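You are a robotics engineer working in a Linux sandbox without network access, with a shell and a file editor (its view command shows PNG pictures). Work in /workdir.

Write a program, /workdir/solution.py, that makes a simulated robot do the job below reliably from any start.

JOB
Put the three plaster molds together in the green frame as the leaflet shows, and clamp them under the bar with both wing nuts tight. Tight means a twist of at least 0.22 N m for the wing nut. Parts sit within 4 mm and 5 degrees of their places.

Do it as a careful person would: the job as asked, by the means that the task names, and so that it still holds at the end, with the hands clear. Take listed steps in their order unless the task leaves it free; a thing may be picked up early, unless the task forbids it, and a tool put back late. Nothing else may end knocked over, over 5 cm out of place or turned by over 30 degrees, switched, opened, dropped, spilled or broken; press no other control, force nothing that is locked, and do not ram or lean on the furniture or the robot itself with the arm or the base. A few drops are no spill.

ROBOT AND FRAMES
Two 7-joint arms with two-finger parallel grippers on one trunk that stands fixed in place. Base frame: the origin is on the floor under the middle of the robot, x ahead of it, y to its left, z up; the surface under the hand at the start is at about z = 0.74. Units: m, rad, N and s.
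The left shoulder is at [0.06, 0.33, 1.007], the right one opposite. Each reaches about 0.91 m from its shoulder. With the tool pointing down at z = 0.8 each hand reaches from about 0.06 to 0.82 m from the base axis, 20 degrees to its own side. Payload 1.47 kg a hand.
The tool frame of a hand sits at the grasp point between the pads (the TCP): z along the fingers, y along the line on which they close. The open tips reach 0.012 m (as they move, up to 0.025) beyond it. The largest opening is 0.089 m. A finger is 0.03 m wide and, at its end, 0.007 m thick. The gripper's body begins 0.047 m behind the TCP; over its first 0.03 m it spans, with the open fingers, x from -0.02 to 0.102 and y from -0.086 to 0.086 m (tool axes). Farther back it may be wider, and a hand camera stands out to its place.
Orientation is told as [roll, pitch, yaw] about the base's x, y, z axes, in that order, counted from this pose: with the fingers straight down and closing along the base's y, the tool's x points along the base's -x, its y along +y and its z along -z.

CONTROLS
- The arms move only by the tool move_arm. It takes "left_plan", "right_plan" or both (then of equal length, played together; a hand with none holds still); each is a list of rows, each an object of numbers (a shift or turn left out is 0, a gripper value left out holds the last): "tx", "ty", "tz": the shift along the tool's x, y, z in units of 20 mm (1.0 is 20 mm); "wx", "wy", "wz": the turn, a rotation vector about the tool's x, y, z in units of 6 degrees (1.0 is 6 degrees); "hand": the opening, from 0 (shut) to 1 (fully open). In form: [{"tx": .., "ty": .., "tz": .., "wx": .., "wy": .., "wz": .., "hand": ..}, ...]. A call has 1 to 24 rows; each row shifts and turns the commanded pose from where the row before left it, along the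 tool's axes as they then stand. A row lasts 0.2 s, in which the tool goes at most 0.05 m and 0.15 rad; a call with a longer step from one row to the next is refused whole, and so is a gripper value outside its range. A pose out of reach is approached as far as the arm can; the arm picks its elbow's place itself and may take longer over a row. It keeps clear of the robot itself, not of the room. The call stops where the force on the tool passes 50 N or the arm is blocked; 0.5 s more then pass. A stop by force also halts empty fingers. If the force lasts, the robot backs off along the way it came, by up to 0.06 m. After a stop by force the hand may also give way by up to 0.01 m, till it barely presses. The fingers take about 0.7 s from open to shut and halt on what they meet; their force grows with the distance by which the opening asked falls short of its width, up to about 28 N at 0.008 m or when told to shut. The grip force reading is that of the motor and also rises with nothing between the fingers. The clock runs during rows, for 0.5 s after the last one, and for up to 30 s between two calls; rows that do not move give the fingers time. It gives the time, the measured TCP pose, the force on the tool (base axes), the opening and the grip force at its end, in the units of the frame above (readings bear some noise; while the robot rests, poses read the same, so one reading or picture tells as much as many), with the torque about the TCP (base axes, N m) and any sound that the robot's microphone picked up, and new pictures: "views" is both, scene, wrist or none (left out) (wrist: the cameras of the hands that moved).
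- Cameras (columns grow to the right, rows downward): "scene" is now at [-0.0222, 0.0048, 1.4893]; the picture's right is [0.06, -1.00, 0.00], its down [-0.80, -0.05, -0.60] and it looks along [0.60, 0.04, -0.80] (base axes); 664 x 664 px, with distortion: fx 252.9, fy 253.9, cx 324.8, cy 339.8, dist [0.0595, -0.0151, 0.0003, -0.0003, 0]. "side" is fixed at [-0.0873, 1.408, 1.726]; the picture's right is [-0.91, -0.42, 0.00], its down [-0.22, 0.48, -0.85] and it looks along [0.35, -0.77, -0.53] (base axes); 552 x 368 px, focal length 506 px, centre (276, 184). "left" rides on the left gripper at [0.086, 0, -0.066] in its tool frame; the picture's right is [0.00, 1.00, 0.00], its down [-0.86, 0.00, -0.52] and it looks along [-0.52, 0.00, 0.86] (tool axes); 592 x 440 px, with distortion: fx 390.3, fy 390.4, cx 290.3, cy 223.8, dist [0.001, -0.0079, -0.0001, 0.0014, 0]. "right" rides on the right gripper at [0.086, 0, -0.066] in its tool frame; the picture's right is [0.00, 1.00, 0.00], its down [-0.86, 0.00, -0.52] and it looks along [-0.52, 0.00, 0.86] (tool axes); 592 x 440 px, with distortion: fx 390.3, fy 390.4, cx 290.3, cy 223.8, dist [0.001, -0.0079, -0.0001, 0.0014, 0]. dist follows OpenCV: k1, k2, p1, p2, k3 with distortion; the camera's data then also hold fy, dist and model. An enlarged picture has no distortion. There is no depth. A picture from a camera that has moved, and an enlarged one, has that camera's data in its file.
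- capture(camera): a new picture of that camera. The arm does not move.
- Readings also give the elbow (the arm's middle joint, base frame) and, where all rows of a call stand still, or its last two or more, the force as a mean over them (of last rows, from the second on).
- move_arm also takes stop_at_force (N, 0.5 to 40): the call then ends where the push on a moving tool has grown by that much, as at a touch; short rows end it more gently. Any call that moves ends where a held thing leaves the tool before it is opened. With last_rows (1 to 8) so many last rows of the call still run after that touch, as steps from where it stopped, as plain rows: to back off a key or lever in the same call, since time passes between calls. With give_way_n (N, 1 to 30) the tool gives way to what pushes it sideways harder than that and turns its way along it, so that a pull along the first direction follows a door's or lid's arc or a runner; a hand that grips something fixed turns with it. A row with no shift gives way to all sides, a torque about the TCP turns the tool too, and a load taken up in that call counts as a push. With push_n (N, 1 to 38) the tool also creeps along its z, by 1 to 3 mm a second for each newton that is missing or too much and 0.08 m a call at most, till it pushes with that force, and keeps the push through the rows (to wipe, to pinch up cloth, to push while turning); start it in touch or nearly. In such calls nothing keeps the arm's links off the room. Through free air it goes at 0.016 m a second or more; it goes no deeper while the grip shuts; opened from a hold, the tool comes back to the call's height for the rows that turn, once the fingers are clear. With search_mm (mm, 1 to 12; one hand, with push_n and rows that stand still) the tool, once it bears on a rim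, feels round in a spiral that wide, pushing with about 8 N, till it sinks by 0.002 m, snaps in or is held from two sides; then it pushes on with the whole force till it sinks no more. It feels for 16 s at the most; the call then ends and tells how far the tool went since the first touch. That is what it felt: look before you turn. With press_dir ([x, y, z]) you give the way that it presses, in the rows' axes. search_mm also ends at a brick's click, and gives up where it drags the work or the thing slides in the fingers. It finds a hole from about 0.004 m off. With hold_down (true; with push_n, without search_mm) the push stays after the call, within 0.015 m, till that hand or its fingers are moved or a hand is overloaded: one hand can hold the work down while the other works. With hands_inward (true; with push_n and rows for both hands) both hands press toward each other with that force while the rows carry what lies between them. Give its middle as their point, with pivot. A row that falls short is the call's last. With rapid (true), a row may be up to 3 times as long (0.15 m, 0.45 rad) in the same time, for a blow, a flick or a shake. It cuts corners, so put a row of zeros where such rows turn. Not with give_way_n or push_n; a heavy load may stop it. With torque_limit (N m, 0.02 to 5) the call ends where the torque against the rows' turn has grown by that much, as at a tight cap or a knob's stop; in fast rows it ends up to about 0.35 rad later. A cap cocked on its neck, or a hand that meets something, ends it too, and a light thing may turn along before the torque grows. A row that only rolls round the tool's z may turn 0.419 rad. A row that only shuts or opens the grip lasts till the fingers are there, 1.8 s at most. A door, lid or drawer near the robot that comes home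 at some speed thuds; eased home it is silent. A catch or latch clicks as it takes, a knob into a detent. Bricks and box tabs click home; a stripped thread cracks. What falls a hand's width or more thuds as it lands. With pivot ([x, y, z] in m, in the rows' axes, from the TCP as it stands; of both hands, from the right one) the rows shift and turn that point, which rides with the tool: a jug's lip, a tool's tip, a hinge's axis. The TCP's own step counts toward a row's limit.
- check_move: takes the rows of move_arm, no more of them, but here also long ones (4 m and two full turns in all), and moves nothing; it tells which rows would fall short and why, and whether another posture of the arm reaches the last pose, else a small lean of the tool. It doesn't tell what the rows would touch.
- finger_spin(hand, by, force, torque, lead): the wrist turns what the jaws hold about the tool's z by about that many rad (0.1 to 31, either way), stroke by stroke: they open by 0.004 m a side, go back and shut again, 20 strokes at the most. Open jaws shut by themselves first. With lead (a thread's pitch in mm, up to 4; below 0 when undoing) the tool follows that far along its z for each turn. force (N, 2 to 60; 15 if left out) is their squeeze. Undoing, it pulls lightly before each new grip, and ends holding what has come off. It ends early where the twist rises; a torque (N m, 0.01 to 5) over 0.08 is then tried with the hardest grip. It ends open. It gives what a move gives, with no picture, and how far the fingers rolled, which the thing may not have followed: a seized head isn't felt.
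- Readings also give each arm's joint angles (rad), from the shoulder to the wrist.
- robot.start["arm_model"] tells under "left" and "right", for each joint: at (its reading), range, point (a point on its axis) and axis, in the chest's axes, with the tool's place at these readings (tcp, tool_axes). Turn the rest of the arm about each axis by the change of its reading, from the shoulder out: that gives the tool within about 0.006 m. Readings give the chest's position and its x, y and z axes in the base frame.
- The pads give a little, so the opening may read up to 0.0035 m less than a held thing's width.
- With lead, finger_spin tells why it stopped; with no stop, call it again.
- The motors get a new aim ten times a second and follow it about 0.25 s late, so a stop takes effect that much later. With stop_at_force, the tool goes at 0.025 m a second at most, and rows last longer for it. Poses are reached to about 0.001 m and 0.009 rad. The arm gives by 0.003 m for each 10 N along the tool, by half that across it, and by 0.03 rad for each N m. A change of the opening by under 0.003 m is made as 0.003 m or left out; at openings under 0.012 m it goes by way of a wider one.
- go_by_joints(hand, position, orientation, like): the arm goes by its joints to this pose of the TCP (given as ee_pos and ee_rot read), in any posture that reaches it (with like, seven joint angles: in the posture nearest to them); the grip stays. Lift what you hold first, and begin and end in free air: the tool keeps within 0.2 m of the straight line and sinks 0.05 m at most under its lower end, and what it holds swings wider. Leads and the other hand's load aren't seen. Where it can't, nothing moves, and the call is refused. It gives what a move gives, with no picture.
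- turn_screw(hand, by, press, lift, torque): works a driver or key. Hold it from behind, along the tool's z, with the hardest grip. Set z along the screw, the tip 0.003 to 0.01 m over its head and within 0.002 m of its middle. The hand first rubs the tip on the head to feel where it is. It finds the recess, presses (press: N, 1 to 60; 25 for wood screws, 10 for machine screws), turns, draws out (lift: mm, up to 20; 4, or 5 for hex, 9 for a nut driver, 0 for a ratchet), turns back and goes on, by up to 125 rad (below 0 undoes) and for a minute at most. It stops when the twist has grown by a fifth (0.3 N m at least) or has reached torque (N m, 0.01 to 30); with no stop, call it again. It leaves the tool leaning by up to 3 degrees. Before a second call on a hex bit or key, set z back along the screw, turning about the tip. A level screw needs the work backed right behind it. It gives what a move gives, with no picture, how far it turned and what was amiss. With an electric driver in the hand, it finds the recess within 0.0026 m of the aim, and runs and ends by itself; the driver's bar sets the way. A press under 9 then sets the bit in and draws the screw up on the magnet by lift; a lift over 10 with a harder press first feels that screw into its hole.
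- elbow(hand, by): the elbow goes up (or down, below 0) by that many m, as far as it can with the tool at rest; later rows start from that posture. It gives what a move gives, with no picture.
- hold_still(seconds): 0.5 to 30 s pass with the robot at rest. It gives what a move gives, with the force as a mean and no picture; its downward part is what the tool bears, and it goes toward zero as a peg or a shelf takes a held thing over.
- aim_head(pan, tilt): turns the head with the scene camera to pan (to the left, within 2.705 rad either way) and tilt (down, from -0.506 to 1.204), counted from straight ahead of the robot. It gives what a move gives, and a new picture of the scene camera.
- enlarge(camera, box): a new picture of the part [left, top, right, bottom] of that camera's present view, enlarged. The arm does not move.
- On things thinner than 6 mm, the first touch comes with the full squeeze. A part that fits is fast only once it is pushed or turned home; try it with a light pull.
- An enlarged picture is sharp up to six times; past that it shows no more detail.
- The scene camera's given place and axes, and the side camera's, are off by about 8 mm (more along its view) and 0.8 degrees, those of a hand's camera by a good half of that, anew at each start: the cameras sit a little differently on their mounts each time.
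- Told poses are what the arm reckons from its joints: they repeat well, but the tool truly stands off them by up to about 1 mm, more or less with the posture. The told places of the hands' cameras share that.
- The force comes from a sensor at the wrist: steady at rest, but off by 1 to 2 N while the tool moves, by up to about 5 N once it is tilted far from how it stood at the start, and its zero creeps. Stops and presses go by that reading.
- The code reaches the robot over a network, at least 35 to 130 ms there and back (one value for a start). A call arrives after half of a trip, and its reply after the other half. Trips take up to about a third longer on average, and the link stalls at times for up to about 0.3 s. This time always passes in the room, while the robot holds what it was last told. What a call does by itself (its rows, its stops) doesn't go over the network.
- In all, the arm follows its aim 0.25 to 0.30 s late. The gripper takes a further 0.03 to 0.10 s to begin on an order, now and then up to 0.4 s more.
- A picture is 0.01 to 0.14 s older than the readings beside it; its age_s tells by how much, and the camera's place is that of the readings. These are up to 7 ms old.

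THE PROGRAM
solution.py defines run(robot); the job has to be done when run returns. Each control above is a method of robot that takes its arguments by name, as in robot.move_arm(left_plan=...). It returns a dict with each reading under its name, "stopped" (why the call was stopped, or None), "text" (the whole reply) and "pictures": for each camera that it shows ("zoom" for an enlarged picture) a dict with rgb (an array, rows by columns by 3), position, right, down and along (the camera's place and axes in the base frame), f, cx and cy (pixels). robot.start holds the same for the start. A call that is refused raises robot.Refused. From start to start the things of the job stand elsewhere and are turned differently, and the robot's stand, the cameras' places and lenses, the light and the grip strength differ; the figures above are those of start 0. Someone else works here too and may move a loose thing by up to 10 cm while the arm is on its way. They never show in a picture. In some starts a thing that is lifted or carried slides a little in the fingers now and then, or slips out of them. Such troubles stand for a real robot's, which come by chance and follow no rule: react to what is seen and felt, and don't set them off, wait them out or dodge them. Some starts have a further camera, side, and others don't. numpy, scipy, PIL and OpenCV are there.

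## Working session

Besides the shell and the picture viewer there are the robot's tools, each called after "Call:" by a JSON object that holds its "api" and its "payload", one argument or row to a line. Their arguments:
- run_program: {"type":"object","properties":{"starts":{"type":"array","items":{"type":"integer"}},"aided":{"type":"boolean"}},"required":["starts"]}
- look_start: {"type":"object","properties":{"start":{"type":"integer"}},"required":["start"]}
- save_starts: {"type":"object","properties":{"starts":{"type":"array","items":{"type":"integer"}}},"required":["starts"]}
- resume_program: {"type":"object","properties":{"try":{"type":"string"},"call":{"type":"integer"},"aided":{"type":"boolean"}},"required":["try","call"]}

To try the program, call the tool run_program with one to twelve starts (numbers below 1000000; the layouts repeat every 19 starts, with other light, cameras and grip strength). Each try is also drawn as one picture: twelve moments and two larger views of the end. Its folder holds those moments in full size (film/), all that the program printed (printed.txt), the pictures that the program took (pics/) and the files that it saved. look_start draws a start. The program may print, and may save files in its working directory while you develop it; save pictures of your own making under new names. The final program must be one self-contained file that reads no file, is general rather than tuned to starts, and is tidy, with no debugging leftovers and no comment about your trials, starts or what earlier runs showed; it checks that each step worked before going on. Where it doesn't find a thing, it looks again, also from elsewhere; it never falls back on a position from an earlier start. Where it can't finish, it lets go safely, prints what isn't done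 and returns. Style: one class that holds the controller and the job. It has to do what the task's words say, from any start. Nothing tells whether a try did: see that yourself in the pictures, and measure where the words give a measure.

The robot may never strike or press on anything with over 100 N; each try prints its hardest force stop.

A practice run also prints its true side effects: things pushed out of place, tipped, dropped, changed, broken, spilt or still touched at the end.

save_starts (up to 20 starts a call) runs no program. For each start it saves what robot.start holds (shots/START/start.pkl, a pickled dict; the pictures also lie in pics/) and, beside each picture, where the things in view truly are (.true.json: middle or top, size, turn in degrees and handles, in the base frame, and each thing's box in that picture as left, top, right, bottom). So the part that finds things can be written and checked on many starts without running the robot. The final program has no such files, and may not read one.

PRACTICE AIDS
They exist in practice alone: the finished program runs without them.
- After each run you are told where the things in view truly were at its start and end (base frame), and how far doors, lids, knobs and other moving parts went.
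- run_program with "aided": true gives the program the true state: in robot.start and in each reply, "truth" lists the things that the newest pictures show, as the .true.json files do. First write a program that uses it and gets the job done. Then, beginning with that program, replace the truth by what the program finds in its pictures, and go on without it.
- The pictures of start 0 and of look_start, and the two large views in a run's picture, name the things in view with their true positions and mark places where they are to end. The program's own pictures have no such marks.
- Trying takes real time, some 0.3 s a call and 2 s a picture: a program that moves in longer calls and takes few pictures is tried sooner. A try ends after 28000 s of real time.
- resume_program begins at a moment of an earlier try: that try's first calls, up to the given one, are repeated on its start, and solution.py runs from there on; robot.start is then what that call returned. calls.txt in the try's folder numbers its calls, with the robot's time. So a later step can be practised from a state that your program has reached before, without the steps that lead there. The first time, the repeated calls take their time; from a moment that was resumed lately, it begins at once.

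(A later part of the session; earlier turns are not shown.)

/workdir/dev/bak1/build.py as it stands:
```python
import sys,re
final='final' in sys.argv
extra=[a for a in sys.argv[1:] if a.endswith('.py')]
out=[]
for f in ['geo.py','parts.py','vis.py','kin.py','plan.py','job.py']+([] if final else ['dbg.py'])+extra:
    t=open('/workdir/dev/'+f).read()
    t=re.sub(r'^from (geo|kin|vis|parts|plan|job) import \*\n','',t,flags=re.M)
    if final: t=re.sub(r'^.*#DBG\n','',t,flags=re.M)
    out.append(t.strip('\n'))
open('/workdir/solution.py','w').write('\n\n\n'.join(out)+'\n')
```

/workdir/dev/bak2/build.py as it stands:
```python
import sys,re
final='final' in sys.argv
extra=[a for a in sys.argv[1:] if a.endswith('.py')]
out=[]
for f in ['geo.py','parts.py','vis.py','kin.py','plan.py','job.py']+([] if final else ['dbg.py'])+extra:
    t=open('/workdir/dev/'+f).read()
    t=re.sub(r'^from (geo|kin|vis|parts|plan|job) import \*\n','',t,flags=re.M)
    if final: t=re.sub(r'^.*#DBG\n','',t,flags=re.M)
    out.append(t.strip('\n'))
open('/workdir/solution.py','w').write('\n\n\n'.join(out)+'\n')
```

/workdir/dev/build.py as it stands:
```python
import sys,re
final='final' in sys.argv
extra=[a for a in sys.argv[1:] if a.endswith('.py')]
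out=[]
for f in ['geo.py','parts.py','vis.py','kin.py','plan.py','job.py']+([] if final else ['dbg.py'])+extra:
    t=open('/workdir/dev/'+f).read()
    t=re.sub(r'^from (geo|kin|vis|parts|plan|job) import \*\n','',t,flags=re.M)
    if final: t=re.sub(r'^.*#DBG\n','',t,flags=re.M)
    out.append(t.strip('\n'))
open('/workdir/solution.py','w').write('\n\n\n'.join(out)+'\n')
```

Call:
{"api": "run_program", "payload": {
  "starts": [100,101,102,103,104,105,106,107,108,109,110,111],
  "aided": false
}}

```text
start 100: the program ran to its end; ended at 1499 s after 695 calls; force stops 0; side effects: none; picture: runs/036_start100/film.png
truly, at the start (base frame, m): mold foot middle [0.7, 0.406, 0.758], turned -63.0 degrees; mold half middle [0.599, 0.29, 0.785], turned -90.0 degrees; mold half middle [0.601, -0.19, 0.785], turned 90.0 degrees; mold collar middle [0.603, -0.312, 0.764], turned 27.0 degrees; mold foot middle [0.532, 0.374, 0.763], turned 100.0 degrees; mold half middle [0.499, 0.29, 0.785], turned -90.0 degrees; mold half middle [0.537, -0.165, 0.785], turned 88.0 degrees; mold collar middle [0.426, -0.375, 0.759], turned -19.0 degrees; mold foot middle [0.37, 0.446, 0.762], turned 115.0 degrees; mold half middle [0.414, 0.309, 0.785], turned -5.0 degrees; mold half middle [0.346, -0.199, 0.785], turned -80.0 degrees; mold collar middle [0.385, -0.285, 0.764], turned -90.0 degrees; clamp bar middle [0.44, 0.05, 0.761], turned -90.0 degrees; wing nut middle [0.368, -0.055, 0.759], turned 68.0 degrees; wing nut middle [0.351, 0.04, 0.759], turned 94.0 degrees; mold board middle [0.5, 0.05, 0.746], turned -90.0 degrees
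truly, at the end (base frame, m): mold foot middle [0.56, 0.139, 0.773], turned -90.0 degrees; mold half middle [0.58, 0.139, 0.812], turned -90.0 degrees; mold half middle [0.54, 0.05, 0.812], turned 90.0 degrees; mold collar middle [0.56, -0.038, 0.852], turned 90.0 degrees; mold foot middle [0.559, 0.05, 0.773], turned 90.0 degrees; mold half middle [0.58, 0.049, 0.812], turned -90.0 degrees; mold half middle [0.54, -0.038, 0.812], turned 90.0 degrees; mold collar middle [0.559, 0.138, 0.852], turned 90.0 degrees; mold foot middle [0.559, -0.038, 0.773], turned -90.0 degrees; mold half middle [0.54, 0.138, 0.812], turned 90.0 degrees; mold half middle [0.579, -0.038, 0.812], turned -90.0 degrees; mold collar middle [0.56, 0.05, 0.852], turned -90.0 degrees; clamp bar middle [0.559, 0.051, 0.873], turned -90.0 degrees; wing nut middle [0.559, 0.2, 0.894], turned -142.0 degrees; wing nut middle [0.558, -0.1, 0.894], turned 41.0 degrees
A foot slipped out of the fingers.
A nut slipped out of the fingers.
The molds are together and clamped.

start 101: the program ran to its end; ended at 1534 s after 733 calls; force stops 0; side effects: none; picture: runs/036_start101/film.png
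truly, at the start (base frame, m): mold foot middle [0.625, 0.395, 0.761], turned 57.0 degrees; mold half middle [0.601, 0.265, 0.785], turned 148.0 degrees; mold half middle [0.662, -0.218, 0.773], turned 137.0 degrees; mold collar middle [0.581, -0.32, 0.764], turned -33.0 degrees; mold foot middle [0.45, 0.385, 0.763], turned -90.0 degrees; mold half middle [0.449, 0.29, 0.785], turned -90.0 degrees; mold half middle [0.468, -0.16, 0.785], turned 96.0 degrees; mold collar middle [0.45, -0.285, 0.764], turned -90.0 degrees; mold foot middle [0.303, 0.429, 0.763], turned 169.0 degrees; mold half middle [0.303, 0.329, 0.785], turned 81.0 degrees; mold half middle [0.337, -0.193, 0.785], turned -107.0 degrees; mold collar middle [0.401, -0.381, 0.758], turned 175.0 degrees; clamp bar middle [0.39, 0.05, 0.761], turned -90.0 degrees; wing nut middle [0.338, 0.262, 0.759], turned 40.0 degrees; wing nut middle [0.32, -0.344, 0.753], turned -163.0 degrees; mold frame middle [0.51, 0.05, 0.821], turned -90.0 degrees
truly, at the end (base frame, m): mold foot middle [0.511, 0.139, 0.773], turned -90.0 degrees; mold half middle [0.531, 0.138, 0.812], turned -90.0 degrees; mold half middle [0.491, -0.036, 0.812], turned 89.0 degrees; mold collar middle [0.511, -0.037, 0.852], turned 89.0 degrees; mold foot middle [0.51, 0.051, 0.773], turned -90.0 degrees; mold half middle [0.49, 0.051, 0.812], turned 90.0 degrees; mold half middle [0.53, 0.051, 0.812], turned -90.0 degrees; mold collar middle [0.51, 0.051, 0.852], turned -90.0 degrees; mold foot middle [0.51, -0.037, 0.773], turned 90.0 degrees; mold half middle [0.492, 0.138, 0.812], turned 90.0 degrees; mold half middle [0.531, -0.037, 0.812], turned -91.0 degrees; mold collar middle [0.512, 0.139, 0.852], turned 90.0 degrees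; clamp bar middle [0.511, 0.052, 0.873], turned -90.0 degrees; wing nut middle [0.511, 0.201, 0.894], turned 41.0 degrees; wing nut middle [0.51, -0.099, 0.894], turned -149.0 degrees
A nut slipped out of the fingers.
A nut slipped out of the fingers.
A nut slipped out of the fingers.
The molds are together and clamped.

start 102: the program ran to its end; ended at 1521 s after 725 calls; force stops 0; side effects: none; picture: runs/036_start102/film.png
truly, at the start (base frame, m): mold foot middle [0.595, 0.277, 0.763], turned 22.0 degrees; mold half middle [0.549, 0.19, 0.785], turned -90.0 degrees; mold half middle [0.605, -0.283, 0.785], turned 16.0 degrees; mold collar middle [0.601, -0.426, 0.762], turned 166.0 degrees; mold foot middle [0.45, 0.285, 0.763], turned -90.0 degrees; mold half middle [0.449, 0.19, 0.785], turned -90.0 degrees; mold half middle [0.476, -0.296, 0.785], turned 52.0 degrees; mold collar middle [0.49, -0.457, 0.759], turned -88.0 degrees; mold foot middle [0.352, 0.35, 0.761], turned 173.0 degrees; mold half middle [0.311, 0.236, 0.785], turned -132.0 degrees; mold half middle [0.345, -0.269, 0.785], turned 12.0 degrees; mold collar middle [0.335, -0.385, 0.764], turned -90.0 degrees; clamp bar middle [0.39, -0.05, 0.761], turned -90.0 degrees; wing nut middle [0.327, -0.096, 0.759], turned 4.0 degrees; wing nut middle [0.335, -0.171, 0.759], turned 116.0 degrees; mold board middle [0.45, -0.05, 0.746], turned -90.0 degrees
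truly, at the end (base frame, m): mold foot middle [0.511, -0.049, 0.773], turned 90.0 degrees; mold half middle [0.531, 0.039, 0.812], turned -90.0 degrees; mold half middle [0.491, -0.138, 0.812], turned 91.0 degrees; mold collar middle [0.512, -0.049, 0.852], turned 90.0 degrees; mold foot middle [0.511, 0.039, 0.773], turned -90.0 degrees; mold half middle [0.531, -0.137, 0.812], turned -89.0 degrees; mold half middle [0.531, -0.049, 0.812], turned -90.0 degrees; mold collar middle [0.511, -0.138, 0.852], turned -89.0 degrees; mold foot middle [0.511, -0.137, 0.773], turned -90.0 degrees; mold half middle [0.491, 0.039, 0.812], turned 90.0 degrees; mold half middle [0.492, -0.049, 0.812], turned 90.0 degrees; mold collar middle [0.511, 0.039, 0.852], turned 90.0 degrees; clamp bar middle [0.511, -0.05, 0.873], turned -90.0 degrees; wing nut middle [0.51, -0.199, 0.894], turned 21.0 degrees; wing nut middle [0.51, 0.101, 0.894], turned 35.0 degrees
A half slipped out of the fingers.
Things lie otherwise than was thought; planning anew.
A collar slipped out of the fingers.
A nut slipped out of the fingers.
The molds are together and clamped.

start 103: the program ran to its end; ended at 1630 s after 778 calls; force stops 0; side effects: none; picture: runs/036_start103/film.png
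truly, at the start (base frame, m): mold foot middle [0.682, 0.434, 0.758], turned -179.0 degrees; mold half middle [0.647, 0.315, 0.785], turned -146.0 degrees; mold half middle [0.626, -0.127, 0.785], turned -79.0 degrees; mold collar middle [0.614, -0.311, 0.759], turned -91.0 degrees; mold foot middle [0.5, 0.435, 0.763], turned -90.0 degrees; mold half middle [0.517, 0.321, 0.785], turned -148.0 degrees; mold half middle [0.342, -0.098, 0.785], turned -92.0 degrees; mold collar middle [0.516, -0.299, 0.761], turned 92.0 degrees; mold foot middle [0.366, 0.5, 0.761], turned 165.0 degrees; mold half middle [0.384, 0.393, 0.785], turned 93.0 degrees; mold half middle [0.411, -0.122, 0.785], turned -129.0 degrees; mold collar middle [0.385, -0.235, 0.764], turned -90.0 degrees; clamp bar middle [0.44, 0.1, 0.761], turned -90.0 degrees; wing nut middle [0.334, 0.098, 0.757], turned -172.0 degrees; wing nut middle [0.351, 0.263, 0.759], turned 120.0 degrees; mold board middle [0.5, 0.1, 0.746], turned -90.0 degrees
truly, at the end (base frame, m): mold foot middle [0.561, 0.012, 0.773], turned -90.0 degrees; mold half middle [0.582, 0.188, 0.812], turned -90.0 degrees; mold half middle [0.582, 0.012, 0.812], turned -90.0 degrees; mold collar middle [0.562, 0.101, 0.852], turned 90.0 degrees; mold foot middle [0.561, 0.1, 0.773], turned -90.0 degrees; mold half middle [0.542, 0.188, 0.812], turned 90.0 degrees; mold half middle [0.542, 0.101, 0.812], turned 90.0 degrees; mold collar middle [0.562, 0.188, 0.852], turned -91.0 degrees; mold foot middle [0.561, 0.188, 0.773], turned 90.0 degrees; mold half middle [0.542, 0.013, 0.812], turned 90.0 degrees; mold half middle [0.582, 0.101, 0.812], turned -90.0 degrees; mold collar middle [0.562, 0.013, 0.852], turned -90.0 degrees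; clamp bar middle [0.561, 0.1, 0.873], turned -90.0 degrees; wing nut middle [0.561, 0.251, 0.894], turned -131.0 degrees; wing nut middle [0.561, -0.049, 0.894], turned 43.0 degrees
A foot wasn't gripped; trying anew.
A nut wasn't gripped; trying anew.
A nut wasn't gripped; trying anew.
A nut wasn't gripped; trying anew.
A nut wasn't gripped; trying anew.
A nut wasn't gripped; trying anew.
The molds are together and clamped.

start 104: the program ran to its end; ended at 2055 s after 898 calls; force stops 0; side effects: none; picture: runs/036_start104/film.png
truly, at the start (base frame, m): mold foot middle [0.622, 0.39, 0.762], turned 139.0 degrees; mold half middle [0.583, 0.276, 0.785], turned -111.0 degrees; mold half middle [0.551, -0.19, 0.785], turned 90.0 degrees; mold collar middle [0.598, -0.367, 0.759], turned -178.0 degrees; mold foot middle [0.45, 0.385, 0.763], turned -90.0 degrees; mold half middle [0.421, 0.264, 0.785], turned -88.0 degrees; mold half middle [0.316, -0.108, 0.785], turned -41.0 degrees; mold collar middle [0.505, -0.381, 0.752], turned -77.0 degrees; mold foot middle [0.338, 0.434, 0.763], turned -83.0 degrees; mold half middle [0.349, 0.29, 0.785], turned -90.0 degrees; mold half middle [0.351, -0.19, 0.785], turned 90.0 degrees; mold collar middle [0.387, -0.255, 0.764], turned 89.0 degrees; clamp bar middle [0.39, 0.05, 0.761], turned -90.0 degrees; wing nut middle [0.319, 0.201, 0.759], turned -17.0 degrees; wing nut middle [0.279, 0.065, 0.751], turned 129.0 degrees; mold frame middle [0.51, 0.05, 0.821], turned -90.0 degrees
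truly, at the end (base frame, m): mold foot middle [0.51, 0.138, 0.773], turned -90.0 degrees; mold half middle [0.531, 0.138, 0.812], turned -90.0 degrees; mold half middle [0.491, 0.139, 0.812], turned 90.0 degrees; mold collar middle [0.511, -0.038, 0.852], turned -89.0 degrees; mold foot middle [0.51, 0.05, 0.773], turned -90.0 degrees; mold half middle [0.53, 0.05, 0.812], turned -90.0 degrees; mold half middle [0.531, -0.038, 0.812], turned -90.0 degrees; mold collar middle [0.511, 0.139, 0.852], turned -90.0 degrees; mold foot middle [0.511, -0.038, 0.773], turned -90.0 degrees; mold half middle [0.49, 0.05, 0.812], turned 90.0 degrees; mold half middle [0.491, -0.038, 0.812], turned 91.0 degrees; mold collar middle [0.511, 0.05, 0.852], turned 90.0 degrees; clamp bar middle [0.51, 0.051, 0.873], turned -90.0 degrees; wing nut middle [0.51, -0.099, 0.894], turned -138.0 degrees; wing nut middle [0.51, 0.201, 0.894], turned 37.0 degrees
A half slipped out of the fingers.
A half isn't seen where it was; looking for it.
A nut wasn't gripped; trying anew.
A nut wasn't gripped; trying anew.
Things lie otherwise than was thought; planning anew.
The molds are together and clamped.

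start 105: the program ran to its end; ended at 936 s after 385 calls; force stops 0; side effects: none; picture: runs/036_start105/film.png
truly, at the start (base frame, m): mold foot middle [0.679, 0.306, 0.76], turned -98.0 degrees; mold half middle [0.586, 0.175, 0.785], turned 37.0 degrees; mold half middle [0.582, -0.279, 0.785], turned -149.0 degrees; mold collar middle [0.615, -0.385, 0.764], turned -90.0 degrees; mold foot middle [0.441, 0.31, 0.763], turned 52.0 degrees; mold half middle [0.483, 0.178, 0.785], turned -64.0 degrees; mold half middle [0.465, -0.285, 0.785], turned 30.0 degrees; mold collar middle [0.39, -0.485, 0.758], turned 9.0 degrees; mold foot middle [0.348, 0.318, 0.763], turned 172.0 degrees; mold half middle [0.377, 0.215, 0.785], turned -167.0 degrees; mold half middle [0.353, -0.26, 0.785], turned -35.0 degrees; mold collar middle [0.624, -0.482, 0.758], turned 18.0 degrees; clamp bar middle [0.44, -0.05, 0.761], turned -90.0 degrees; wing nut middle [0.364, 0.116, 0.759], turned 132.0 degrees; wing nut middle [0.342, -0.163, 0.757], turned -179.0 degrees; mold frame middle [0.56, -0.05, 0.821], turned -90.0 degrees
truly, at the end (base frame, m): mold foot middle [0.561, 0.037, 0.773], turned -90.0 degrees; mold half middle [0.542, 0.037, 0.812], turned 90.0 degrees; mold half middle [0.581, -0.139, 0.812], turned -90.0 degrees; mold collar middle [0.562, -0.139, 0.853], turned -90.0 degrees; mold foot middle [0.561, -0.051, 0.773], turned 90.0 degrees; mold half middle [0.581, 0.037, 0.812], turned -90.0 degrees; mold half middle [0.581, -0.051, 0.812], turned -90.0 degrees; mold collar middle [0.562, 0.037, 0.853], turned -90.0 degrees; mold foot middle [0.561, -0.139, 0.773], turned -90.0 degrees; mold half middle [0.542, -0.05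, 0.812], turned 90.0 degrees; mold half middle [0.542, -0.139, 0.812], turned 90.0 degrees; mold collar middle [0.562, -0.051, 0.853], turned 90.0 degrees; clamp bar middle [0.561, -0.049, 0.874], turned -90.0 degrees; wing nut middle [0.56, 0.1, 0.896], turned -115.0 degrees; wing nut middle [0.342, -0.163, 0.757], turned -179.0 degrees
Stopped, as no way was found to go on with the wing nuts. Not done: wing nuts, tightening.

start 106: the program ran to its end; ended at 1398 s after 674 calls; force stops 0; side effects: none; picture: runs/036_start106/film.png
truly, at the start (base frame, m): mold foot middle [0.515, 0.335, 0.763], turned -90.0 degrees; mold half middle [0.543, 0.219, 0.785], turned 142.0 degrees; mold half middle [0.551, -0.223, 0.785], turned 67.0 degrees; mold collar middle [0.538, -0.337, 0.764], turned 0.0 degrees; mold foot middle [0.4, 0.335, 0.763], turned -90.0 degrees; mold half middle [0.393, 0.242, 0.785], turned -154.0 degrees; mold half middle [0.433, -0.231, 0.785], turned -175.0 degrees; mold collar middle [0.385, -0.352, 0.764], turned 1.0 degrees; mold foot middle [0.266, 0.295, 0.763], turned -173.0 degrees; mold half middle [0.268, 0.193, 0.785], turned 71.0 degrees; mold half middle [0.3, -0.23, 0.785], turned 168.0 degrees; mold collar middle [0.303, -0.383, 0.764], turned 6.0 degrees; clamp bar middle [0.34, 0.0, 0.761], turned -90.0 degrees; wing nut middle [0.254, 0.075, 0.759], turned 43.0 degrees; wing nut middle [0.268, -0.088, 0.759], turned -136.0 degrees; mold frame middle [0.46, 0.0, 0.821], turned -90.0 degrees
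truly, at the end (base frame, m): mold foot middle [0.46, 0.0, 0.773], turned -90.0 degrees; mold half middle [0.48, -0.089, 0.812], turned -90.0 degrees; mold half middle [0.48, 0.087, 0.812], turned -90.0 degrees; mold collar middle [0.46, -0.089, 0.852], turned -90.0 degrees; mold foot middle [0.46, 0.087, 0.773], turned -90.0 degrees; mold half middle [0.441, 0.087, 0.812], turned 90.0 degrees; mold half middle [0.48, 0.0, 0.812], turned -90.0 degrees; mold collar middle [0.461, 0.001, 0.852], turned 90.0 degrees; mold foot middle [0.46, -0.089, 0.773], turned -90.0 degrees; mold half middle [0.441, 0.0, 0.812], turned 90.0 degrees; mold half middle [0.44, -0.089, 0.812], turned 90.0 degrees; mold collar middle [0.461, 0.088, 0.852], turned -90.0 degrees; clamp bar middle [0.46, -0.001, 0.873], turned -90.0 degrees; wing nut middle [0.46, -0.15, 0.894], turned -148.0 degrees; wing nut middle [0.459, 0.15, 0.894], turned -147.0 degrees
A collar wasn't gripped; trying anew.
The molds are together and clamped.

start 107: the program ran to its end; ended at 1305 s after 639 calls; force stops 0; side effects: none; picture: runs/036_start107/film.png
truly, at the start (base frame, m): mold foot middle [0.582, 0.311, 0.76], turned 27.0 degrees; mold half middle [0.5, 0.185, 0.785], turned -37.0 degrees; mold half middle [0.523, -0.29, 0.785], turned 125.0 degrees; mold collar middle [0.531, -0.394, 0.764], turned 51.0 degrees; mold foot middle [0.479, 0.281, 0.763], turned 17.0 degrees; mold half middle [0.406, 0.173, 0.785], turned -176.0 degrees; mold half middle [0.424, -0.271, 0.785], turned 62.0 degrees; mold collar middle [0.4, -0.385, 0.764], turned -90.0 degrees; mold foot middle [0.255, 0.324, 0.763], turned -175.0 degrees; mold half middle [0.248, -0.016, 0.785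], turned -141.0 degrees; mold half middle [0.241, -0.384, 0.785], turned -94.0 degrees; mold collar middle [0.352, -0.48, 0.758], turned -1.0 degrees; clamp bar middle [0.34, -0.05, 0.761], turned -90.0 degrees; wing nut middle [0.253, 0.105, 0.759], turned 17.0 degrees; wing nut middle [0.276, -0.263, 0.759], turned 35.0 degrees; mold frame middle [0.46, -0.05, 0.821], turned -90.0 degrees
truly, at the end (base frame, m): mold foot middle [0.459, -0.139, 0.773], turned 90.0 degrees; mold half middle [0.479, 0.037, 0.812], turned -90.0 degrees; mold half middle [0.439, -0.051, 0.812], turned 90.0 degrees; mold collar middle [0.459, -0.138, 0.852], turned 90.0 degrees; mold foot middle [0.459, -0.051, 0.773], turned -90.0 degrees; mold half middle [0.479, -0.139, 0.812], turned -90.0 degrees; mold half middle [0.44, -0.139, 0.812], turned 90.0 degrees; mold collar middle [0.459, -0.051, 0.852], turned -90.0 degrees; mold foot middle [0.46, 0.038, 0.773], turned -90.0 degrees; mold half middle [0.479, -0.052, 0.812], turned -90.0 degrees; mold half middle [0.439, 0.037, 0.812], turned 90.0 degrees; mold collar middle [0.459, 0.038, 0.852], turned 90.0 degrees; clamp bar middle [0.458, -0.051, 0.873], turned -90.0 degrees; wing nut middle [0.459, 0.1, 0.894], turned -76.0 degrees; wing nut middle [0.458, -0.2, 0.894], turned -146.0 degrees
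A nut slipped out of the fingers.
The molds are together and clamped.

start 108: the program ran to its end; ended at 3236 s after 1468 calls; force stops 0; side effects: none; picture: runs/036_start108/film.png
truly, at the start (base frame, m): mold foot middle [0.63, 0.321, 0.76], turned -148.0 degrees; mold half middle [0.593, 0.196, 0.785], turned -70.0 degrees; mold half middle [0.513, -0.288, 0.785], turned 76.0 degrees; mold collar middle [0.562, -0.419, 0.764], turned 79.0 degrees; mold foot middle [0.45, 0.285, 0.763], turned -90.0 degrees; mold half middle [0.449, 0.19, 0.785], turned -90.0 degrees; mold half middle [0.437, -0.292, 0.785], turned 147.0 degrees; mold collar middle [0.449, -0.418, 0.764], turned 128.0 degrees; mold foot middle [0.31, 0.3, 0.763], turned 154.0 degrees; mold half middle [0.315, 0.185, 0.785], turned -63.0 degrees; mold half middle [0.299, -0.305, 0.785], turned 26.0 degrees; mold collar middle [0.352, -0.445, 0.763], turned 1.0 degrees; clamp bar middle [0.39, -0.05, 0.761], turned -90.0 degrees; wing nut middle [0.292, -0.021, 0.759], turned 41.0 degrees; wing nut middle [0.328, -0.111, 0.759], turned -5.0 degrees; mold frame middle [0.51, -0.05, 0.821], turned -90.0 degrees
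truly, at the end (base frame, m): mold foot middle [0.511, 0.039, 0.773], turned -90.0 degrees; mold half middle [0.491, 0.039, 0.812], turned 91.0 degrees; mold half middle [0.492, -0.137, 0.812], turned 90.0 degrees; mold collar middle [0.512, -0.137, 0.852], turned 90.0 degrees; mold foot middle [0.512, -0.05, 0.773], turned -90.0 degrees; mold half middle [0.532, -0.051, 0.812], turned -90.0 degrees; mold half middle [0.532, -0.138, 0.812], turned -90.0 degrees; mold collar middle [0.513, -0.05, 0.852], turned -90.0 degrees; mold foot middle [0.512, -0.138, 0.773], turned -90.0 degrees; mold half middle [0.531, 0.039, 0.812], turned -89.0 degrees; mold half middle [0.492, -0.051, 0.812], turned 90.0 degrees; mold collar middle [0.511, 0.039, 0.852], turned -89.0 degrees; clamp bar middle [0.511, -0.049, 0.873], turned -90.0 degrees; wing nut middle [0.511, 0.1, 0.894], turned 22.0 degrees; wing nut middle [0.511, -0.2, 0.894], turned 39.0 degrees
A foot slipped out of the fingers.
A half slipped out of the fingers.
A half didn't go to its place, and was put aside.
A foot slipped out of the fingers.
A foot is left where the hand stands.
A half didn't go to its place, and was put aside.
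A half didn't go to its place, and was put aside.
A half didn't go to its place, and was put aside.
A half didn't go to its place, and was put aside.
A foot wasn't gripped; trying anew.
A foot isn't seen where it was; looking for it.
A foot didn't go to its place, and was put aside.
Things lie otherwise than was thought; planning anew.
A half didn't go to its place, and was put aside.
Things lie otherwise than was thought; planning anew.
A nut slipped out of the fingers.
The molds are together and clamped.

start 109: the program ran to its end; ended at 1512 s after 650 calls; force stops 0; side effects: none; picture: runs/036_start109/film.png
truly, at the start (base frame, m): mold foot middle [0.687, 0.377, 0.759], turned 155.0 degrees; mold half middle [0.624, 0.266, 0.785], turned 113.0 degrees; mold half middle [0.641, -0.167, 0.785], turned 86.0 degrees; mold collar middle [0.581, -0.272, 0.764], turned -180.0 degrees; mold foot middle [0.5, 0.385, 0.763], turned -90.0 degrees; mold half middle [0.499, 0.29, 0.785], turned -90.0 degrees; mold half middle [0.501, -0.19, 0.785], turned 90.0 degrees; mold collar middle [0.5, -0.285, 0.764], turned -90.0 degrees; mold foot middle [0.376, 0.432, 0.763], turned -91.0 degrees; mold half middle [0.386, 0.289, 0.785], turned 109.0 degrees; mold half middle [0.353, 0.078, 0.785], turned 20.0 degrees; mold collar middle [0.435, -0.372, 0.758], turned 73.0 degrees; clamp bar middle [0.44, 0.05, 0.761], turned -90.0 degrees; wing nut middle [0.342, 0.193, 0.759], turned 116.0 degrees; wing nut middle [0.439, -0.172, 0.759], turned -137.0 degrees; mold board middle [0.5, 0.05, 0.746], turned -90.0 degrees
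truly, at the end (base frame, m): mold foot middle [0.561, -0.038, 0.773], turned 90.0 degrees; mold half middle [0.541, 0.139, 0.812], turned 89.0 degrees; mold half middle [0.581, -0.037, 0.812], turned -90.0 degrees; mold collar middle [0.561, 0.05, 0.853], turned -90.0 degrees; mold foot middle [0.561, 0.05, 0.773], turned -90.0 degrees; mold half middle [0.581, 0.139, 0.812], turned -91.0 degrees; mold half middle [0.541, -0.037, 0.812], turned 90.0 degrees; mold collar middle [0.561, -0.037, 0.853], turned -90.0 degrees; mold foot middle [0.561, 0.138, 0.773], turned -90.0 degrees; mold half middle [0.541, 0.05, 0.812], turned 90.0 degrees; mold half middle [0.581, 0.05, 0.812], turned -90.0 degrees; mold collar middle [0.56, 0.139, 0.853], turned -91.0 degrees; clamp bar middle [0.56, 0.05, 0.874], turned -90.0 degrees; wing nut middle [0.343, 0.193, 0.759], turned 116.0 degrees; wing nut middle [0.56, -0.1, 0.896], turned 115.0 degrees
A half didn't go to its place, and was put aside.
A half didn't go to its place, and was put aside.
A half didn't go to its place, and was put aside.
Stopped, as no way was found to go on with the wing nuts. Not done: wing nuts, tightening.

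start 110: the program ran to its end; ended at 1439 s after 666 calls; force stops 0; side effects: none; picture: runs/036_start110/film.png
truly, at the start (base frame, m): mold foot middle [0.515, 0.385, 0.763], turned -90.0 degrees; mold half middle [0.498, 0.278, 0.785], turned -48.0 degrees; mold half middle [0.53, -0.188, 0.785], turned 69.0 degrees; mold collar middle [0.513, -0.3, 0.764], turned -102.0 degrees; mold foot middle [0.4, 0.385, 0.763], turned -90.0 degrees; mold half middle [0.394, 0.274, 0.785], turned -70.0 degrees; mold half middle [0.422, -0.172, 0.785], turned 169.0 degrees; mold collar middle [0.396, -0.362, 0.76], turned -33.0 degrees; mold foot middle [0.26, 0.453, 0.76], turned 68.0 degrees; mold half middle [0.29, 0.336, 0.785], turned -10.0 degrees; mold half middle [0.26, -0.125, 0.785], turned -93.0 degrees; mold collar middle [0.291, -0.382, 0.758], turned 3.0 degrees; clamp bar middle [0.34, 0.05, 0.761], turned -90.0 degrees; wing nut middle [0.272, 0.02, 0.759], turned 80.0 degrees; wing nut middle [0.259, -0.273, 0.759], turned 103.0 degrees; mold frame middle [0.46, 0.05, 0.821], turned -90.0 degrees
truly, at the end (base frame, m): mold foot middle [0.46, 0.051, 0.773], turned -90.0 degrees; mold half middle [0.481, 0.139, 0.812], turned -90.0 degrees; mold half middle [0.48, 0.051, 0.812], turned -90.0 degrees; mold collar middle [0.46, -0.038, 0.852], turned -90.0 degrees; mold foot middle [0.461, 0.139, 0.773], turned -90.0 degrees; mold half middle [0.44, -0.038, 0.812], turned 91.0 degrees; mold half middle [0.481, -0.038, 0.812], turned -90.0 degrees; mold collar middle [0.46, 0.05, 0.852], turned 90.0 degrees; mold foot middle [0.46, -0.037, 0.773], turned 90.0 degrees; mold half middle [0.441, 0.139, 0.812], turned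 90.0 degrees; mold half middle [0.44, 0.05, 0.812], turned 90.0 degrees; mold collar middle [0.461, 0.139, 0.852], turned -91.0 degrees; clamp bar middle [0.459, 0.052, 0.873], turned -90.0 degrees; wing nut middle [0.46, -0.099, 0.894], turned -101.0 degrees; wing nut middle [0.46, 0.201, 0.894], turned -142.0 degrees
The molds are together and clamped.

start 111: the program ran to its end; ended at 1540 s after 703 calls; force stops 0; side effects: none; picture: runs/036_start111/film.png
truly, at the start (base frame, m): mold foot middle [0.565, 0.335, 0.763], turned -90.0 degrees; mold half middle [0.688, 0.28, 0.762], turned -69.0 degrees; mold half middle [0.515, -0.214, 0.785], turned -11.0 degrees; mold collar middle [0.548, -0.371, 0.764], turned 156.0 degrees; mold foot middle [0.45, 0.335, 0.763], turned -90.0 degrees; mold half middle [0.479, 0.219, 0.785], turned 88.0 degrees; mold half middle [0.451, -0.24, 0.785], turned 90.0 degrees; mold collar middle [0.395, -0.428, 0.759], turned 133.0 degrees; mold foot middle [0.335, 0.38, 0.763], turned 0.0 degrees; mold half middle [0.356, 0.239, 0.785], turned 63.0 degrees; mold half middle [0.299, -0.131, 0.785], turned 19.0 degrees; mold collar middle [0.335, -0.335, 0.764], turned -90.0 degrees; clamp bar middle [0.39, 0.0, 0.761], turned -90.0 degrees; wing nut middle [0.331, 0.147, 0.759], turned -22.0 degrees; wing nut middle [0.305, -0.002, 0.759], turned 131.0 degrees; mold frame middle [0.51, 0.0, 0.821], turned -90.0 degrees
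truly, at the end (base frame, m): mold foot middle [0.511, 0.0, 0.773], turned -90.0 degrees; mold half middle [0.49, -0.088, 0.812], turned 90.0 degrees; mold half middle [0.531, 0.0, 0.812], turned -90.0 degrees; mold collar middle [0.511, -0.088, 0.852], turned -90.0 degrees; mold foot middle [0.511, 0.088, 0.773], turned -90.0 degrees; mold half middle [0.49, 0.088, 0.812], turned 90.0 degrees; mold half middle [0.53, 0.089, 0.812], turned -90.0 degrees; mold collar middle [0.511, 0.001, 0.852], turned -90.0 degrees; mold foot middle [0.51, -0.088, 0.773], turned 90.0 degrees; mold half middle [0.491, 0.0, 0.812], turned 90.0 degrees; mold half middle [0.53, -0.088, 0.812], turned -90.0 degrees; mold collar middle [0.51, 0.089, 0.852], turned 90.0 degrees; clamp bar middle [0.51, 0.001, 0.873], turned -90.0 degrees; wing nut middle [0.51, 0.151, 0.894], turned -157.0 degrees; wing nut middle [0.509, -0.149, 0.894], turned -99.0 degrees
Things lie otherwise than was thought; planning anew.
A collar wasn't gripped; trying anew.
The molds are together and clamped.
```

```bash
cd /workdir; ls runs/036_start105/pics | tail -30 | tr '\n' ' '; ls runs/036_start105/pics | wc -l; echo; ls runs/036_start109/pics | tail -30 | tr '\n' ' '; cd dev; python build.py; grep -n "#DBG" *.py | cut -c1-200
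```

```text
337_left.json 337_left.png 393_left.json 393_left.png 396_scene.json 396_scene.png 400_left.json 400_left.png 402_left.json 402_left.png 404_left.json 404_left.png 407_left.json 407_left.png 409_left.json 409_left.png 411_left.json 411_left.png 418_right.json 418_right.png 420_right.json 420_right.png 422_right.json 422_right.png 425_right.json 425_right.png 427_right.json 427_right.png 429_right.json 429_right.png 158

614_right.json 614_right.png 670_right.json 670_right.png 674_scene.json 674_scene.png 678_left.json 678_left.png 680_left.json 680_left.png 682_left.json 682_left.png 684_left.json 684_left.png 686_left.json 686_left.png 688_left.json 688_left.png 693_right.json 693_right.png 695_right.json 695_right.png 697_right.json 697_right.png 699_right.json 699_right.png 701_right.json 701_right.png 703_right.json 703_right.png build.py:8:    if final: t=re.sub(r'^.*#DBG\n','',t,flags=re.M)
job.py:49:            LOG("  stop", self.reply["stopped"].split(";")[0].replace("the force on the tool changed by as much as was asked", "force"), np.round(self.reply[hand + "_contact_force"], 1), np.
job.py:59:            if distance > 0.002 or angle > 0.8: LOG("  off", round(distance * 1000, 1), round(angle, 2))  #DBG
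job.py:95:            before = self.joints(hand), self.tool(hand), self.reply["t"], self.reply[hand + "_elbow"]  #DBG
job.py:97:            LOG("  elbow", hand, round(sag, 3), round(elbow_sag(self.chains[hand], self.joints(hand)), 3), np.degrees(before[0]).round(), np.degrees(self.joints(hand)).round(), np.round(befo
job.py:115:            LOG("  short", np.degrees(self.joints(hand)).round(), np.degrees(postures(self.chains[hand], goal[None])[0][0]).round(), goal[:3, 3].round(3), goal[:3, 2].round(2), self.reply["
job.py:174:        LOG("SURVEY t", self.reply["t"])  #DBG
job.py:192:        LOG("mounts", {h: (to_twist(m) * 1000).round(1) for h, m in self.mounts.items()})  #DBG
job.py:193:        for item in self.scene: LOG("   ", show(item))  #DBG
job.py:207:                LOG("  revise", show(fit))  #DBG
job.py:212:        count = len(self.scene)  #DBG
job.py:223:        for item in self.scene[count:]: LOG("  found", show(item))  #DBG
job.py:228:        LOG("LOOK FOR", spot.round(3), lacking(self.scene, KINDS), "t", self.reply["t"])  #DBG
job.py:243:                LOG("STUDY", len(views), show(nut, False), "->", fit and show(fit, False), fit and round(fit.rating.edges, 2), "t", self.reply["t"])  #DBG
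job.py:246:                for view in views: LOG("  glance", "study", show(nut, False), "e0 c0 l0"); SAVE(view, self.scene)  #DBG
job.py:251:        expected = item.pose  #DBG
job.py:261:        LOG("  glance", "held" if self.load else "", show(fit, False), "e%.2f c%.2f l%.2f" % (fit.rating.edges, fit.rating.colour, fit.rating.length), "moved", (offset_of(fit.pose, expected
job.py:268:        SAVE(view, self.scene)  #DBG
job.py:284:        LOG("  forget", show(item))  #DBG
job.py:288:    def misfit(self, item, slot):  #DBG
job.py:289:        offset = inverse(self.frame.pose @ slot) @ item.pose  #DBG
job.py:290:        return np.hypot(*offset[:2, 3]), abs(offset[2, 3]), min(apart(offset, s)[1] for s in KINDS[item.kind].spins)  #DBG
job.py:392:        LOG("  depths", [round(1000 * float(v), 1) for v in depths.values()])  #DBG
job.py:403:            LOG("  floor at", round(1000 * (self.tool(hand)[2, 3] - tool[2, 3]), 1), round(growth * 1000, 1))  #DBG
job.py:410:            LOG("  width", self.opening(hand), round(hold.width, 4), (1000 * error).round(1))  #DBG
job.py:455:            LOG("  anew", round(move.cost, 1), move.target[:3, 3].round(3), round(lean_of(move.target @ move.hold.tool)))  #DBG
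job.py:457:        LOG("  down at", (1000 * (self.tool(hand) @ self.load.seat - move.target)[:3, 3]).round(1))  #DBG
job.py:469:        LOG("  aside", move and move.target[:3, 3].round(3))  #DBG
job.py:499:        LOG("  poised", (offset_of(self.tool(hand), shift(z=lead - 0.003) @ seated) * np.repeat([1000, 57.3], 3)).round(1))  #DBG
job.py:502:            LOG("  height", (offset_of(self.tool(hand), seated) * np.repeat([1000, 57.3], 3)).round(1))  #DBG
job.py:556:        LOG("MOVE", show(item, False), hand, "final" if move.final else "park", round(move.cost, 1), "w", round(move.hold.width, 4), "rough" * move.hold.rough, "lean", round(lean_of(item.po
job.py:569:            if move.final and item.kind != "nut": LOG("  misfit", (np.array(self.misfit(item, move.slot)) * (1000, 1000, 1)).round(1))  #DBG
job.py:624:            LOG("  pull", round(pull, 1), (1000 * (self.tool(hand) - start)[:3, 3]).round(1))  #DBG
job.py:642:        LOG("  regrip", self.opening(hand), np.round(self.reply[hand + "_contact_force"], 1), np.round(self.reply[hand + "_ft_torque"], 3), self.tool(hand)[:3, 3].round(4), round(height, 4)
job.py:676:        LOG("  twisted", torque, round(zero, 3), round(turned, 1), np.round(felt[3:], 2))  #DBG
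job.py:682:        LOG("DRAW", show(nut, False), hand, "t", self.reply["t"])  #DBG
job.py:708:        LOG("nuts at", [round(1000 * float(nut.level - BOARD), 1) for nut in (first, second)])  #DBG
job.py:745:            import traceback; LOG(traceback.format_exc())  #DBG
job.py:751:        STATE(self)  #DBG
vis.py:510:    fit.dz = rise + SWELL  #DBG
vis.py:533:    z = fit.pose[2, 3]  #DBG
vis.py:535:    fit.dz = z - fit.pose[2, 3]  #DBG
vis.py:557:    fit.dz = fit.pose[2, 3] - nut.pose[2, 3]  #DBG
vis.py:568:        LOG("  neighbour first", show(fit))  #DBG
vis.py:573:    if fit.rating.edges < 0.45: LOG("  neighbour", show(fit))  #DBG
vis.py:599:    LOG("  frame", round(share, 2), round(frame_share(views, frame, scene, least), 2), show(frame))  #DBG
```

Call:
{"api": "run_program", "payload": {
  "starts": [105,109],
  "aided": false
}}

```text
start 105: the program ran to its end; ended at 980 s after 398 calls; force stops 0; side effects: none; picture: runs/037_start105/film.png
truly, at the start (base frame, m): mold foot middle [0.679, 0.306, 0.76], turned -98.0 degrees; mold half middle [0.586, 0.175, 0.785], turned 37.0 degrees; mold half middle [0.582, -0.279, 0.785], turned -149.0 degrees; mold collar middle [0.615, -0.385, 0.764], turned -90.0 degrees; mold foot middle [0.441, 0.31, 0.763], turned 52.0 degrees; mold half middle [0.483, 0.178, 0.785], turned -64.0 degrees; mold half middle [0.465, -0.285, 0.785], turned 30.0 degrees; mold collar middle [0.39, -0.485, 0.758], turned 9.0 degrees; mold foot middle [0.348, 0.318, 0.763], turned 172.0 degrees; mold half middle [0.377, 0.215, 0.785], turned -167.0 degrees; mold half middle [0.353, -0.26, 0.785], turned -35.0 degrees; mold collar middle [0.624, -0.482, 0.758], turned 18.0 degrees; clamp bar middle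 [0.44, -0.05, 0.761], turned -90.0 degrees; wing nut middle [0.364, 0.116, 0.759], turned 132.0 degrees; wing nut middle [0.342, -0.163, 0.757], turned -179.0 degrees; mold frame middle [0.56, -0.05, 0.821], turned -90.0 degrees
truly, at the end (base frame, m): mold foot middle [0.561, -0.139, 0.773], turned -90.0 degrees; mold half middle [0.542, 0.037, 0.812], turned 90.0 degrees; mold half middle [0.581, -0.138, 0.812], turned -90.0 degrees; mold collar middle [0.561, -0.139, 0.853], turned -90.0 degrees; mold foot middle [0.561, -0.05, 0.773], turned 90.0 degrees; mold half middle [0.581, 0.037, 0.812], turned -90.0 degrees; mold half middle [0.581, -0.05, 0.812], turned -90.0 degrees; mold collar middle [0.562, 0.037, 0.853], turned -90.0 degrees; mold foot middle [0.561, 0.037, 0.773], turned -90.0 degrees; mold half middle [0.541, -0.05, 0.812], turned 90.0 degrees; mold half middle [0.542, -0.138, 0.812], turned 90.0 degrees; mold collar middle [0.562, -0.05, 0.853], turned -90.0 degrees; clamp bar middle [0.56, -0.049, 0.874], turned -90.0 degrees; wing nut middle [0.56, 0.1, 0.896], turned -115.0 degrees; wing nut middle [0.342, -0.163, 0.757], turned -179.0 degrees
Stopped, as no way was found to go on with the wing nuts. Not done: wing nuts, tightening.

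start 109: the program ran to its end; ended at 2615 s after 1010 calls; force stops 0; side effects: none; picture: runs/037_start109/film.png
truly, at the start (base frame, m): mold foot middle [0.687, 0.377, 0.759], turned 155.0 degrees; mold half middle [0.624, 0.266, 0.785], turned 113.0 degrees; mold half middle [0.641, -0.167, 0.785], turned 86.0 degrees; mold collar middle [0.581, -0.272, 0.764], turned -180.0 degrees; mold foot middle [0.5, 0.385, 0.763], turned -90.0 degrees; mold half middle [0.499, 0.29, 0.785], turned -90.0 degrees; mold half middle [0.501, -0.19, 0.785], turned 90.0 degrees; mold collar middle [0.5, -0.285, 0.764], turned -90.0 degrees; mold foot middle [0.376, 0.432, 0.763], turned -91.0 degrees; mold half middle [0.386, 0.289, 0.785], turned 109.0 degrees; mold half middle [0.353, 0.078, 0.785], turned 20.0 degrees; mold collar middle [0.435, -0.372, 0.758], turned 73.0 degrees; clamp bar middle [0.44, 0.05, 0.761], turned -90.0 degrees; wing nut middle [0.342, 0.193, 0.759], turned 116.0 degrees; wing nut middle [0.439, -0.172, 0.759], turned -137.0 degrees; mold board middle [0.5, 0.05, 0.746], turned -90.0 degrees
truly, at the end (base frame, m): mold foot middle [0.561, -0.039, 0.773], turned 90.0 degrees; mold half middle [0.581, 0.294, 0.785], turned 100.0 degrees; mold half middle [0.641, -0.167, 0.785], turned 86.0 degrees; mold collar middle [0.581, -0.272, 0.764], turned -180.0 degrees; mold foot middle [0.561, 0.049, 0.773], turned -90.0 degrees; mold half middle [0.581, 0.137, 0.812], turned -91.0 degrees; mold half middle [0.367, -0.203, 0.774], turned 100.0 degrees; mold collar middle [0.5, -0.285, 0.764], turned -90.0 degrees; mold foot middle [0.561, 0.137, 0.773], turned -90.0 degrees; mold half middle [0.386, 0.289,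 0.785], turned 109.0 degrees; mold half middle [0.581, 0.049, 0.812], turned -90.0 degrees; mold collar middle [0.435, -0.373, 0.758], turned 73.0 degrees; clamp bar middle [0.421, 0.052, 0.761], turned -100.0 degrees; wing nut middle [0.343, 0.193, 0.759], turned 116.0 degrees; wing nut middle [0.442, -0.174, 0.76], turned -139.0 degrees
A foot didn't go to its place, and was put aside.
Things lie otherwise than was thought; planning anew.
A foot didn't go to its place, and was put aside.
Things lie otherwise than was thought; planning anew.
A foot didn't go to its place, and was put aside.
A foot didn't go to its place, and was put aside.
A half didn't go to its place, and was put aside.
A half didn't go to its place, and was put aside.
A foot isn't seen where it was; looking for it.
Things lie otherwise than was thought; planning anew.
A foot wasn't gripped; trying anew.
A foot wasn't gripped; trying anew.
Things lie otherwise than was thought; planning anew.
A foot wasn't gripped; trying anew.
A foot wasn't gripped; trying anew.
A foot wasn't gripped; trying anew.
A foot wasn't gripped; trying anew.
A foot wasn't gripped; trying anew.
A foot wasn't gripped; trying anew.
A foot wasn't gripped; trying anew.
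A foot wasn't gripped; trying anew.
A foot wasn't gripped; trying anew.
A foot wasn't gripped; trying anew.
A foot wasn't gripped; trying anew.
A foot wasn't gripped; trying anew.
A foot wasn't gripped; trying anew.
A foot wasn't gripped; trying anew.
A foot wasn't gripped; trying anew.
A foot wasn't gripped; trying anew.
A foot wasn't gripped; trying anew.
A foot isn't seen where it was; looking for it.
A foot isn't seen where it was; looking for it.
A foot wasn't gripped; trying anew.
A foot wasn't gripped; trying anew.
A foot wasn't gripped; trying anew.
Things lie otherwise than was thought; planning anew.
Things lie otherwise than was thought; planning anew.
A foot wasn't gripped; trying anew.
A foot wasn't gripped; trying anew.
A foot wasn't gripped; trying anew.
Stopped, as no way was found to go on with the feet. Not done: feet, far halves, near halves, collars, bar, wing nuts, tightening.
```

```bash
cd /workdir; ls runs | tail -3; echo ---105; sed -n 1,40p runs/037_start105/log.txt | grep -v "elbow\|  off" | cut -c1-170 | head -26; echo ...; tail -48 runs/037_start105/log.txt | grep -v "elbow\|  off\|regrip" | cut -c1-170
```

```text
036_start111
037_start105
037_start109
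---105
SURVEY t 19.1
mounts {'left': array([ 1.1,  2.5, -7.9, -5.5, -7.1,  1.7]), 'right': array([ 2.6, -0.3, -3.5,  3.3, -3.2, -1.4])}
    frame [560.4, -50.6, 752.0] yaw -90.0 tilt 0.0
    board [500.7, -49.8, 752.0] yaw -90.1 tilt 0.0
    leaflet [716.3, 47.0, 741.0] yaw -97.1 tilt 0.0
    bar [440.4, -50.5, 761.0] yaw -90.0 tilt 0.0
    collar [390.0, -485.9, 758.6] yaw 8.5 tilt 8.5 R0.80/0.97/1.85
    collar [624.5, -483.1, 758.2] yaw 18.1 tilt 7.5 R0.82/0.92/2.06
    collar [615.4, -385.7, 764.0] yaw 90.2 tilt 0.0 R0.76/0.90/2.69
    foot [680.2, 305.1, 760.0] yaw 81.7 tilt 12.0 R0.75/0.96/4.19
    foot [348.6, 317.8, 763.0] yaw 171.9 tilt 0.0 R0.72/0.99/2.97
    half [353.1, -259.6, 785.0] yaw -35.5 tilt 0.0 R0.75/0.93/3.02
    foot [441.6, 309.6, 763.0] yaw 51.5 tilt 0.0 R0.74/0.99/3.38
    half [464.8, -284.5, 785.0] yaw 30.0 tilt 0.0 R0.71/0.92/2.69
    half [378.2, 213.3, 785.0] yaw -166.9 tilt 0.0 R0.83/0.93/2.54
    half [484.4, 177.8, 785.0] yaw -64.3 tilt 0.0 R0.74/0.96/2.47
    half [583.4, -280.6, 785.0] yaw -148.5 tilt 0.0 R0.72/0.90/2.79
    half [585.8, 175.3, 785.0] yaw 37.4 tilt 0.0 R0.74/0.84/2.78
    nut [365.0, 115.6, 759.2] yaw 131.8 tilt 119.0 R0.68/0.93/1.21
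MOVE foot [441.6, 309.6, 763.0] yaw 51.5 tilt 0.0 left final 1.7 w 0.052  lean 0 0 to [ 0.56  -0.051  0.773] t 90.1
  glance  foot [441.0, 309.2, 763.0] yaw 51.5 tilt 0.0 e0.95 c1.00 l0.79 moved [-0.6 -0.4  0.   0.   0.  -0. ] dz -0.7
  saved g001
  depths [-7.0, -7.0, -7.0]
  width 0.0521 0.052 [ 0.3 -0.4 -0.3]
  frame 0.69 0.69 frame [560.8, -50.8, 752.0] yaw -90.0 tilt 0.0
  glance held foot [558.6, -52.5, 787.8] yaw 89.8 tilt 0.5 e0.93 c0.99 l0.75 moved [-1.1 -1.2 -0.3 -0.3  0.4 -0. ] dz -0.5
...
  width 0.004 0.0033 [0.1 0.6 0.3]
  frame 0.76 0.76 frame [560.8, -50.5, 752.0] yaw -90.0 tilt 0.0
  glance held nut [561.1, 96.8, 914.6] yaw 64.9 tilt 0.2 e0.77 c0.30 l0.09 moved [ 0.3 -2.1  0.  -0.3  0.1 -0.3] dz 0.1
  saved g049
  poised [-0.   0.4 -0.5 -0.4  0.2  0. ]
  stop stopped in row 8 (left hand): force [-0.2  0.  -0.2] [ 0.02  0.   -0.01]
  height [-0.2  0.2 -0.1  0.2  0.2  0. ]
  pull -2.2 [0. 0. 0.]
  pull -0.7 [0. 0. 0.]
  pull 1.0 [ 0.  -0.1  0. ]
  pull 2.4 [ 0.  -0.1  0. ]
  pull 4.3 [ 0.  -0.1  0. ]
  frame 0.68 0.68 frame [560.6, -50.7, 752.0] yaw -90.0 tilt 0.0
  glance  nut [560.6, 99.4, 896.7] yaw -115.1 tilt 0.2 e0.85 c0.74 l0.26 moved [ 0.6 -0.5  0.  -0.   0.  -0. ] dz 0.4
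  saved g050
SURVEY t 835.9
  frame 0.63 0.63 frame [561.0, -50.9, 752.0] yaw -90.0 tilt 0.0
  found nut [702.3, -41.7, 754.8] yaw -104.0 tilt 23.1 R0.51/0.86/0.61
STUDY 3 nut [702.3, -41.7, 754.8] yaw -104.0 tilt 23.1 -> nut [712.1, -33.9, 747.5] yaw -90.3 tilt 32.7 0.51 t 968.4
  glance study nut [712.1, -33.9, 747.5] yaw -90.3 tilt 32.7 e0 c0 l0
  saved g051
  glance study nut [712.1, -33.9, 747.5] yaw -90.3 tilt 32.7 e0 c0 l0
  saved g052
  glance study nut [712.1, -33.9, 747.5] yaw -90.3 tilt 32.7 e0 c0 l0
  saved g053
Traceback (most recent call last):
  File "solution.py", line 2151, in run
    self.assemble()
    ~~~~~~~~~~~~~^^
  File "solution.py", line 2137, in assemble
    raise RuntimeError("no way was found to go on with the " + steps[0][0])
RuntimeError: no way was found to go on with the wing nuts

END t 979.9
STATE ({'left': [[0.999973, -0.001665, -0.007147, 0.001077], [0.001704, 0.999984, 0.005476, 0.002484], [0.007138, -0.005488, 0.999959, -0.00787], [0.0, 0.0, 0.0, 1.0]], '
```

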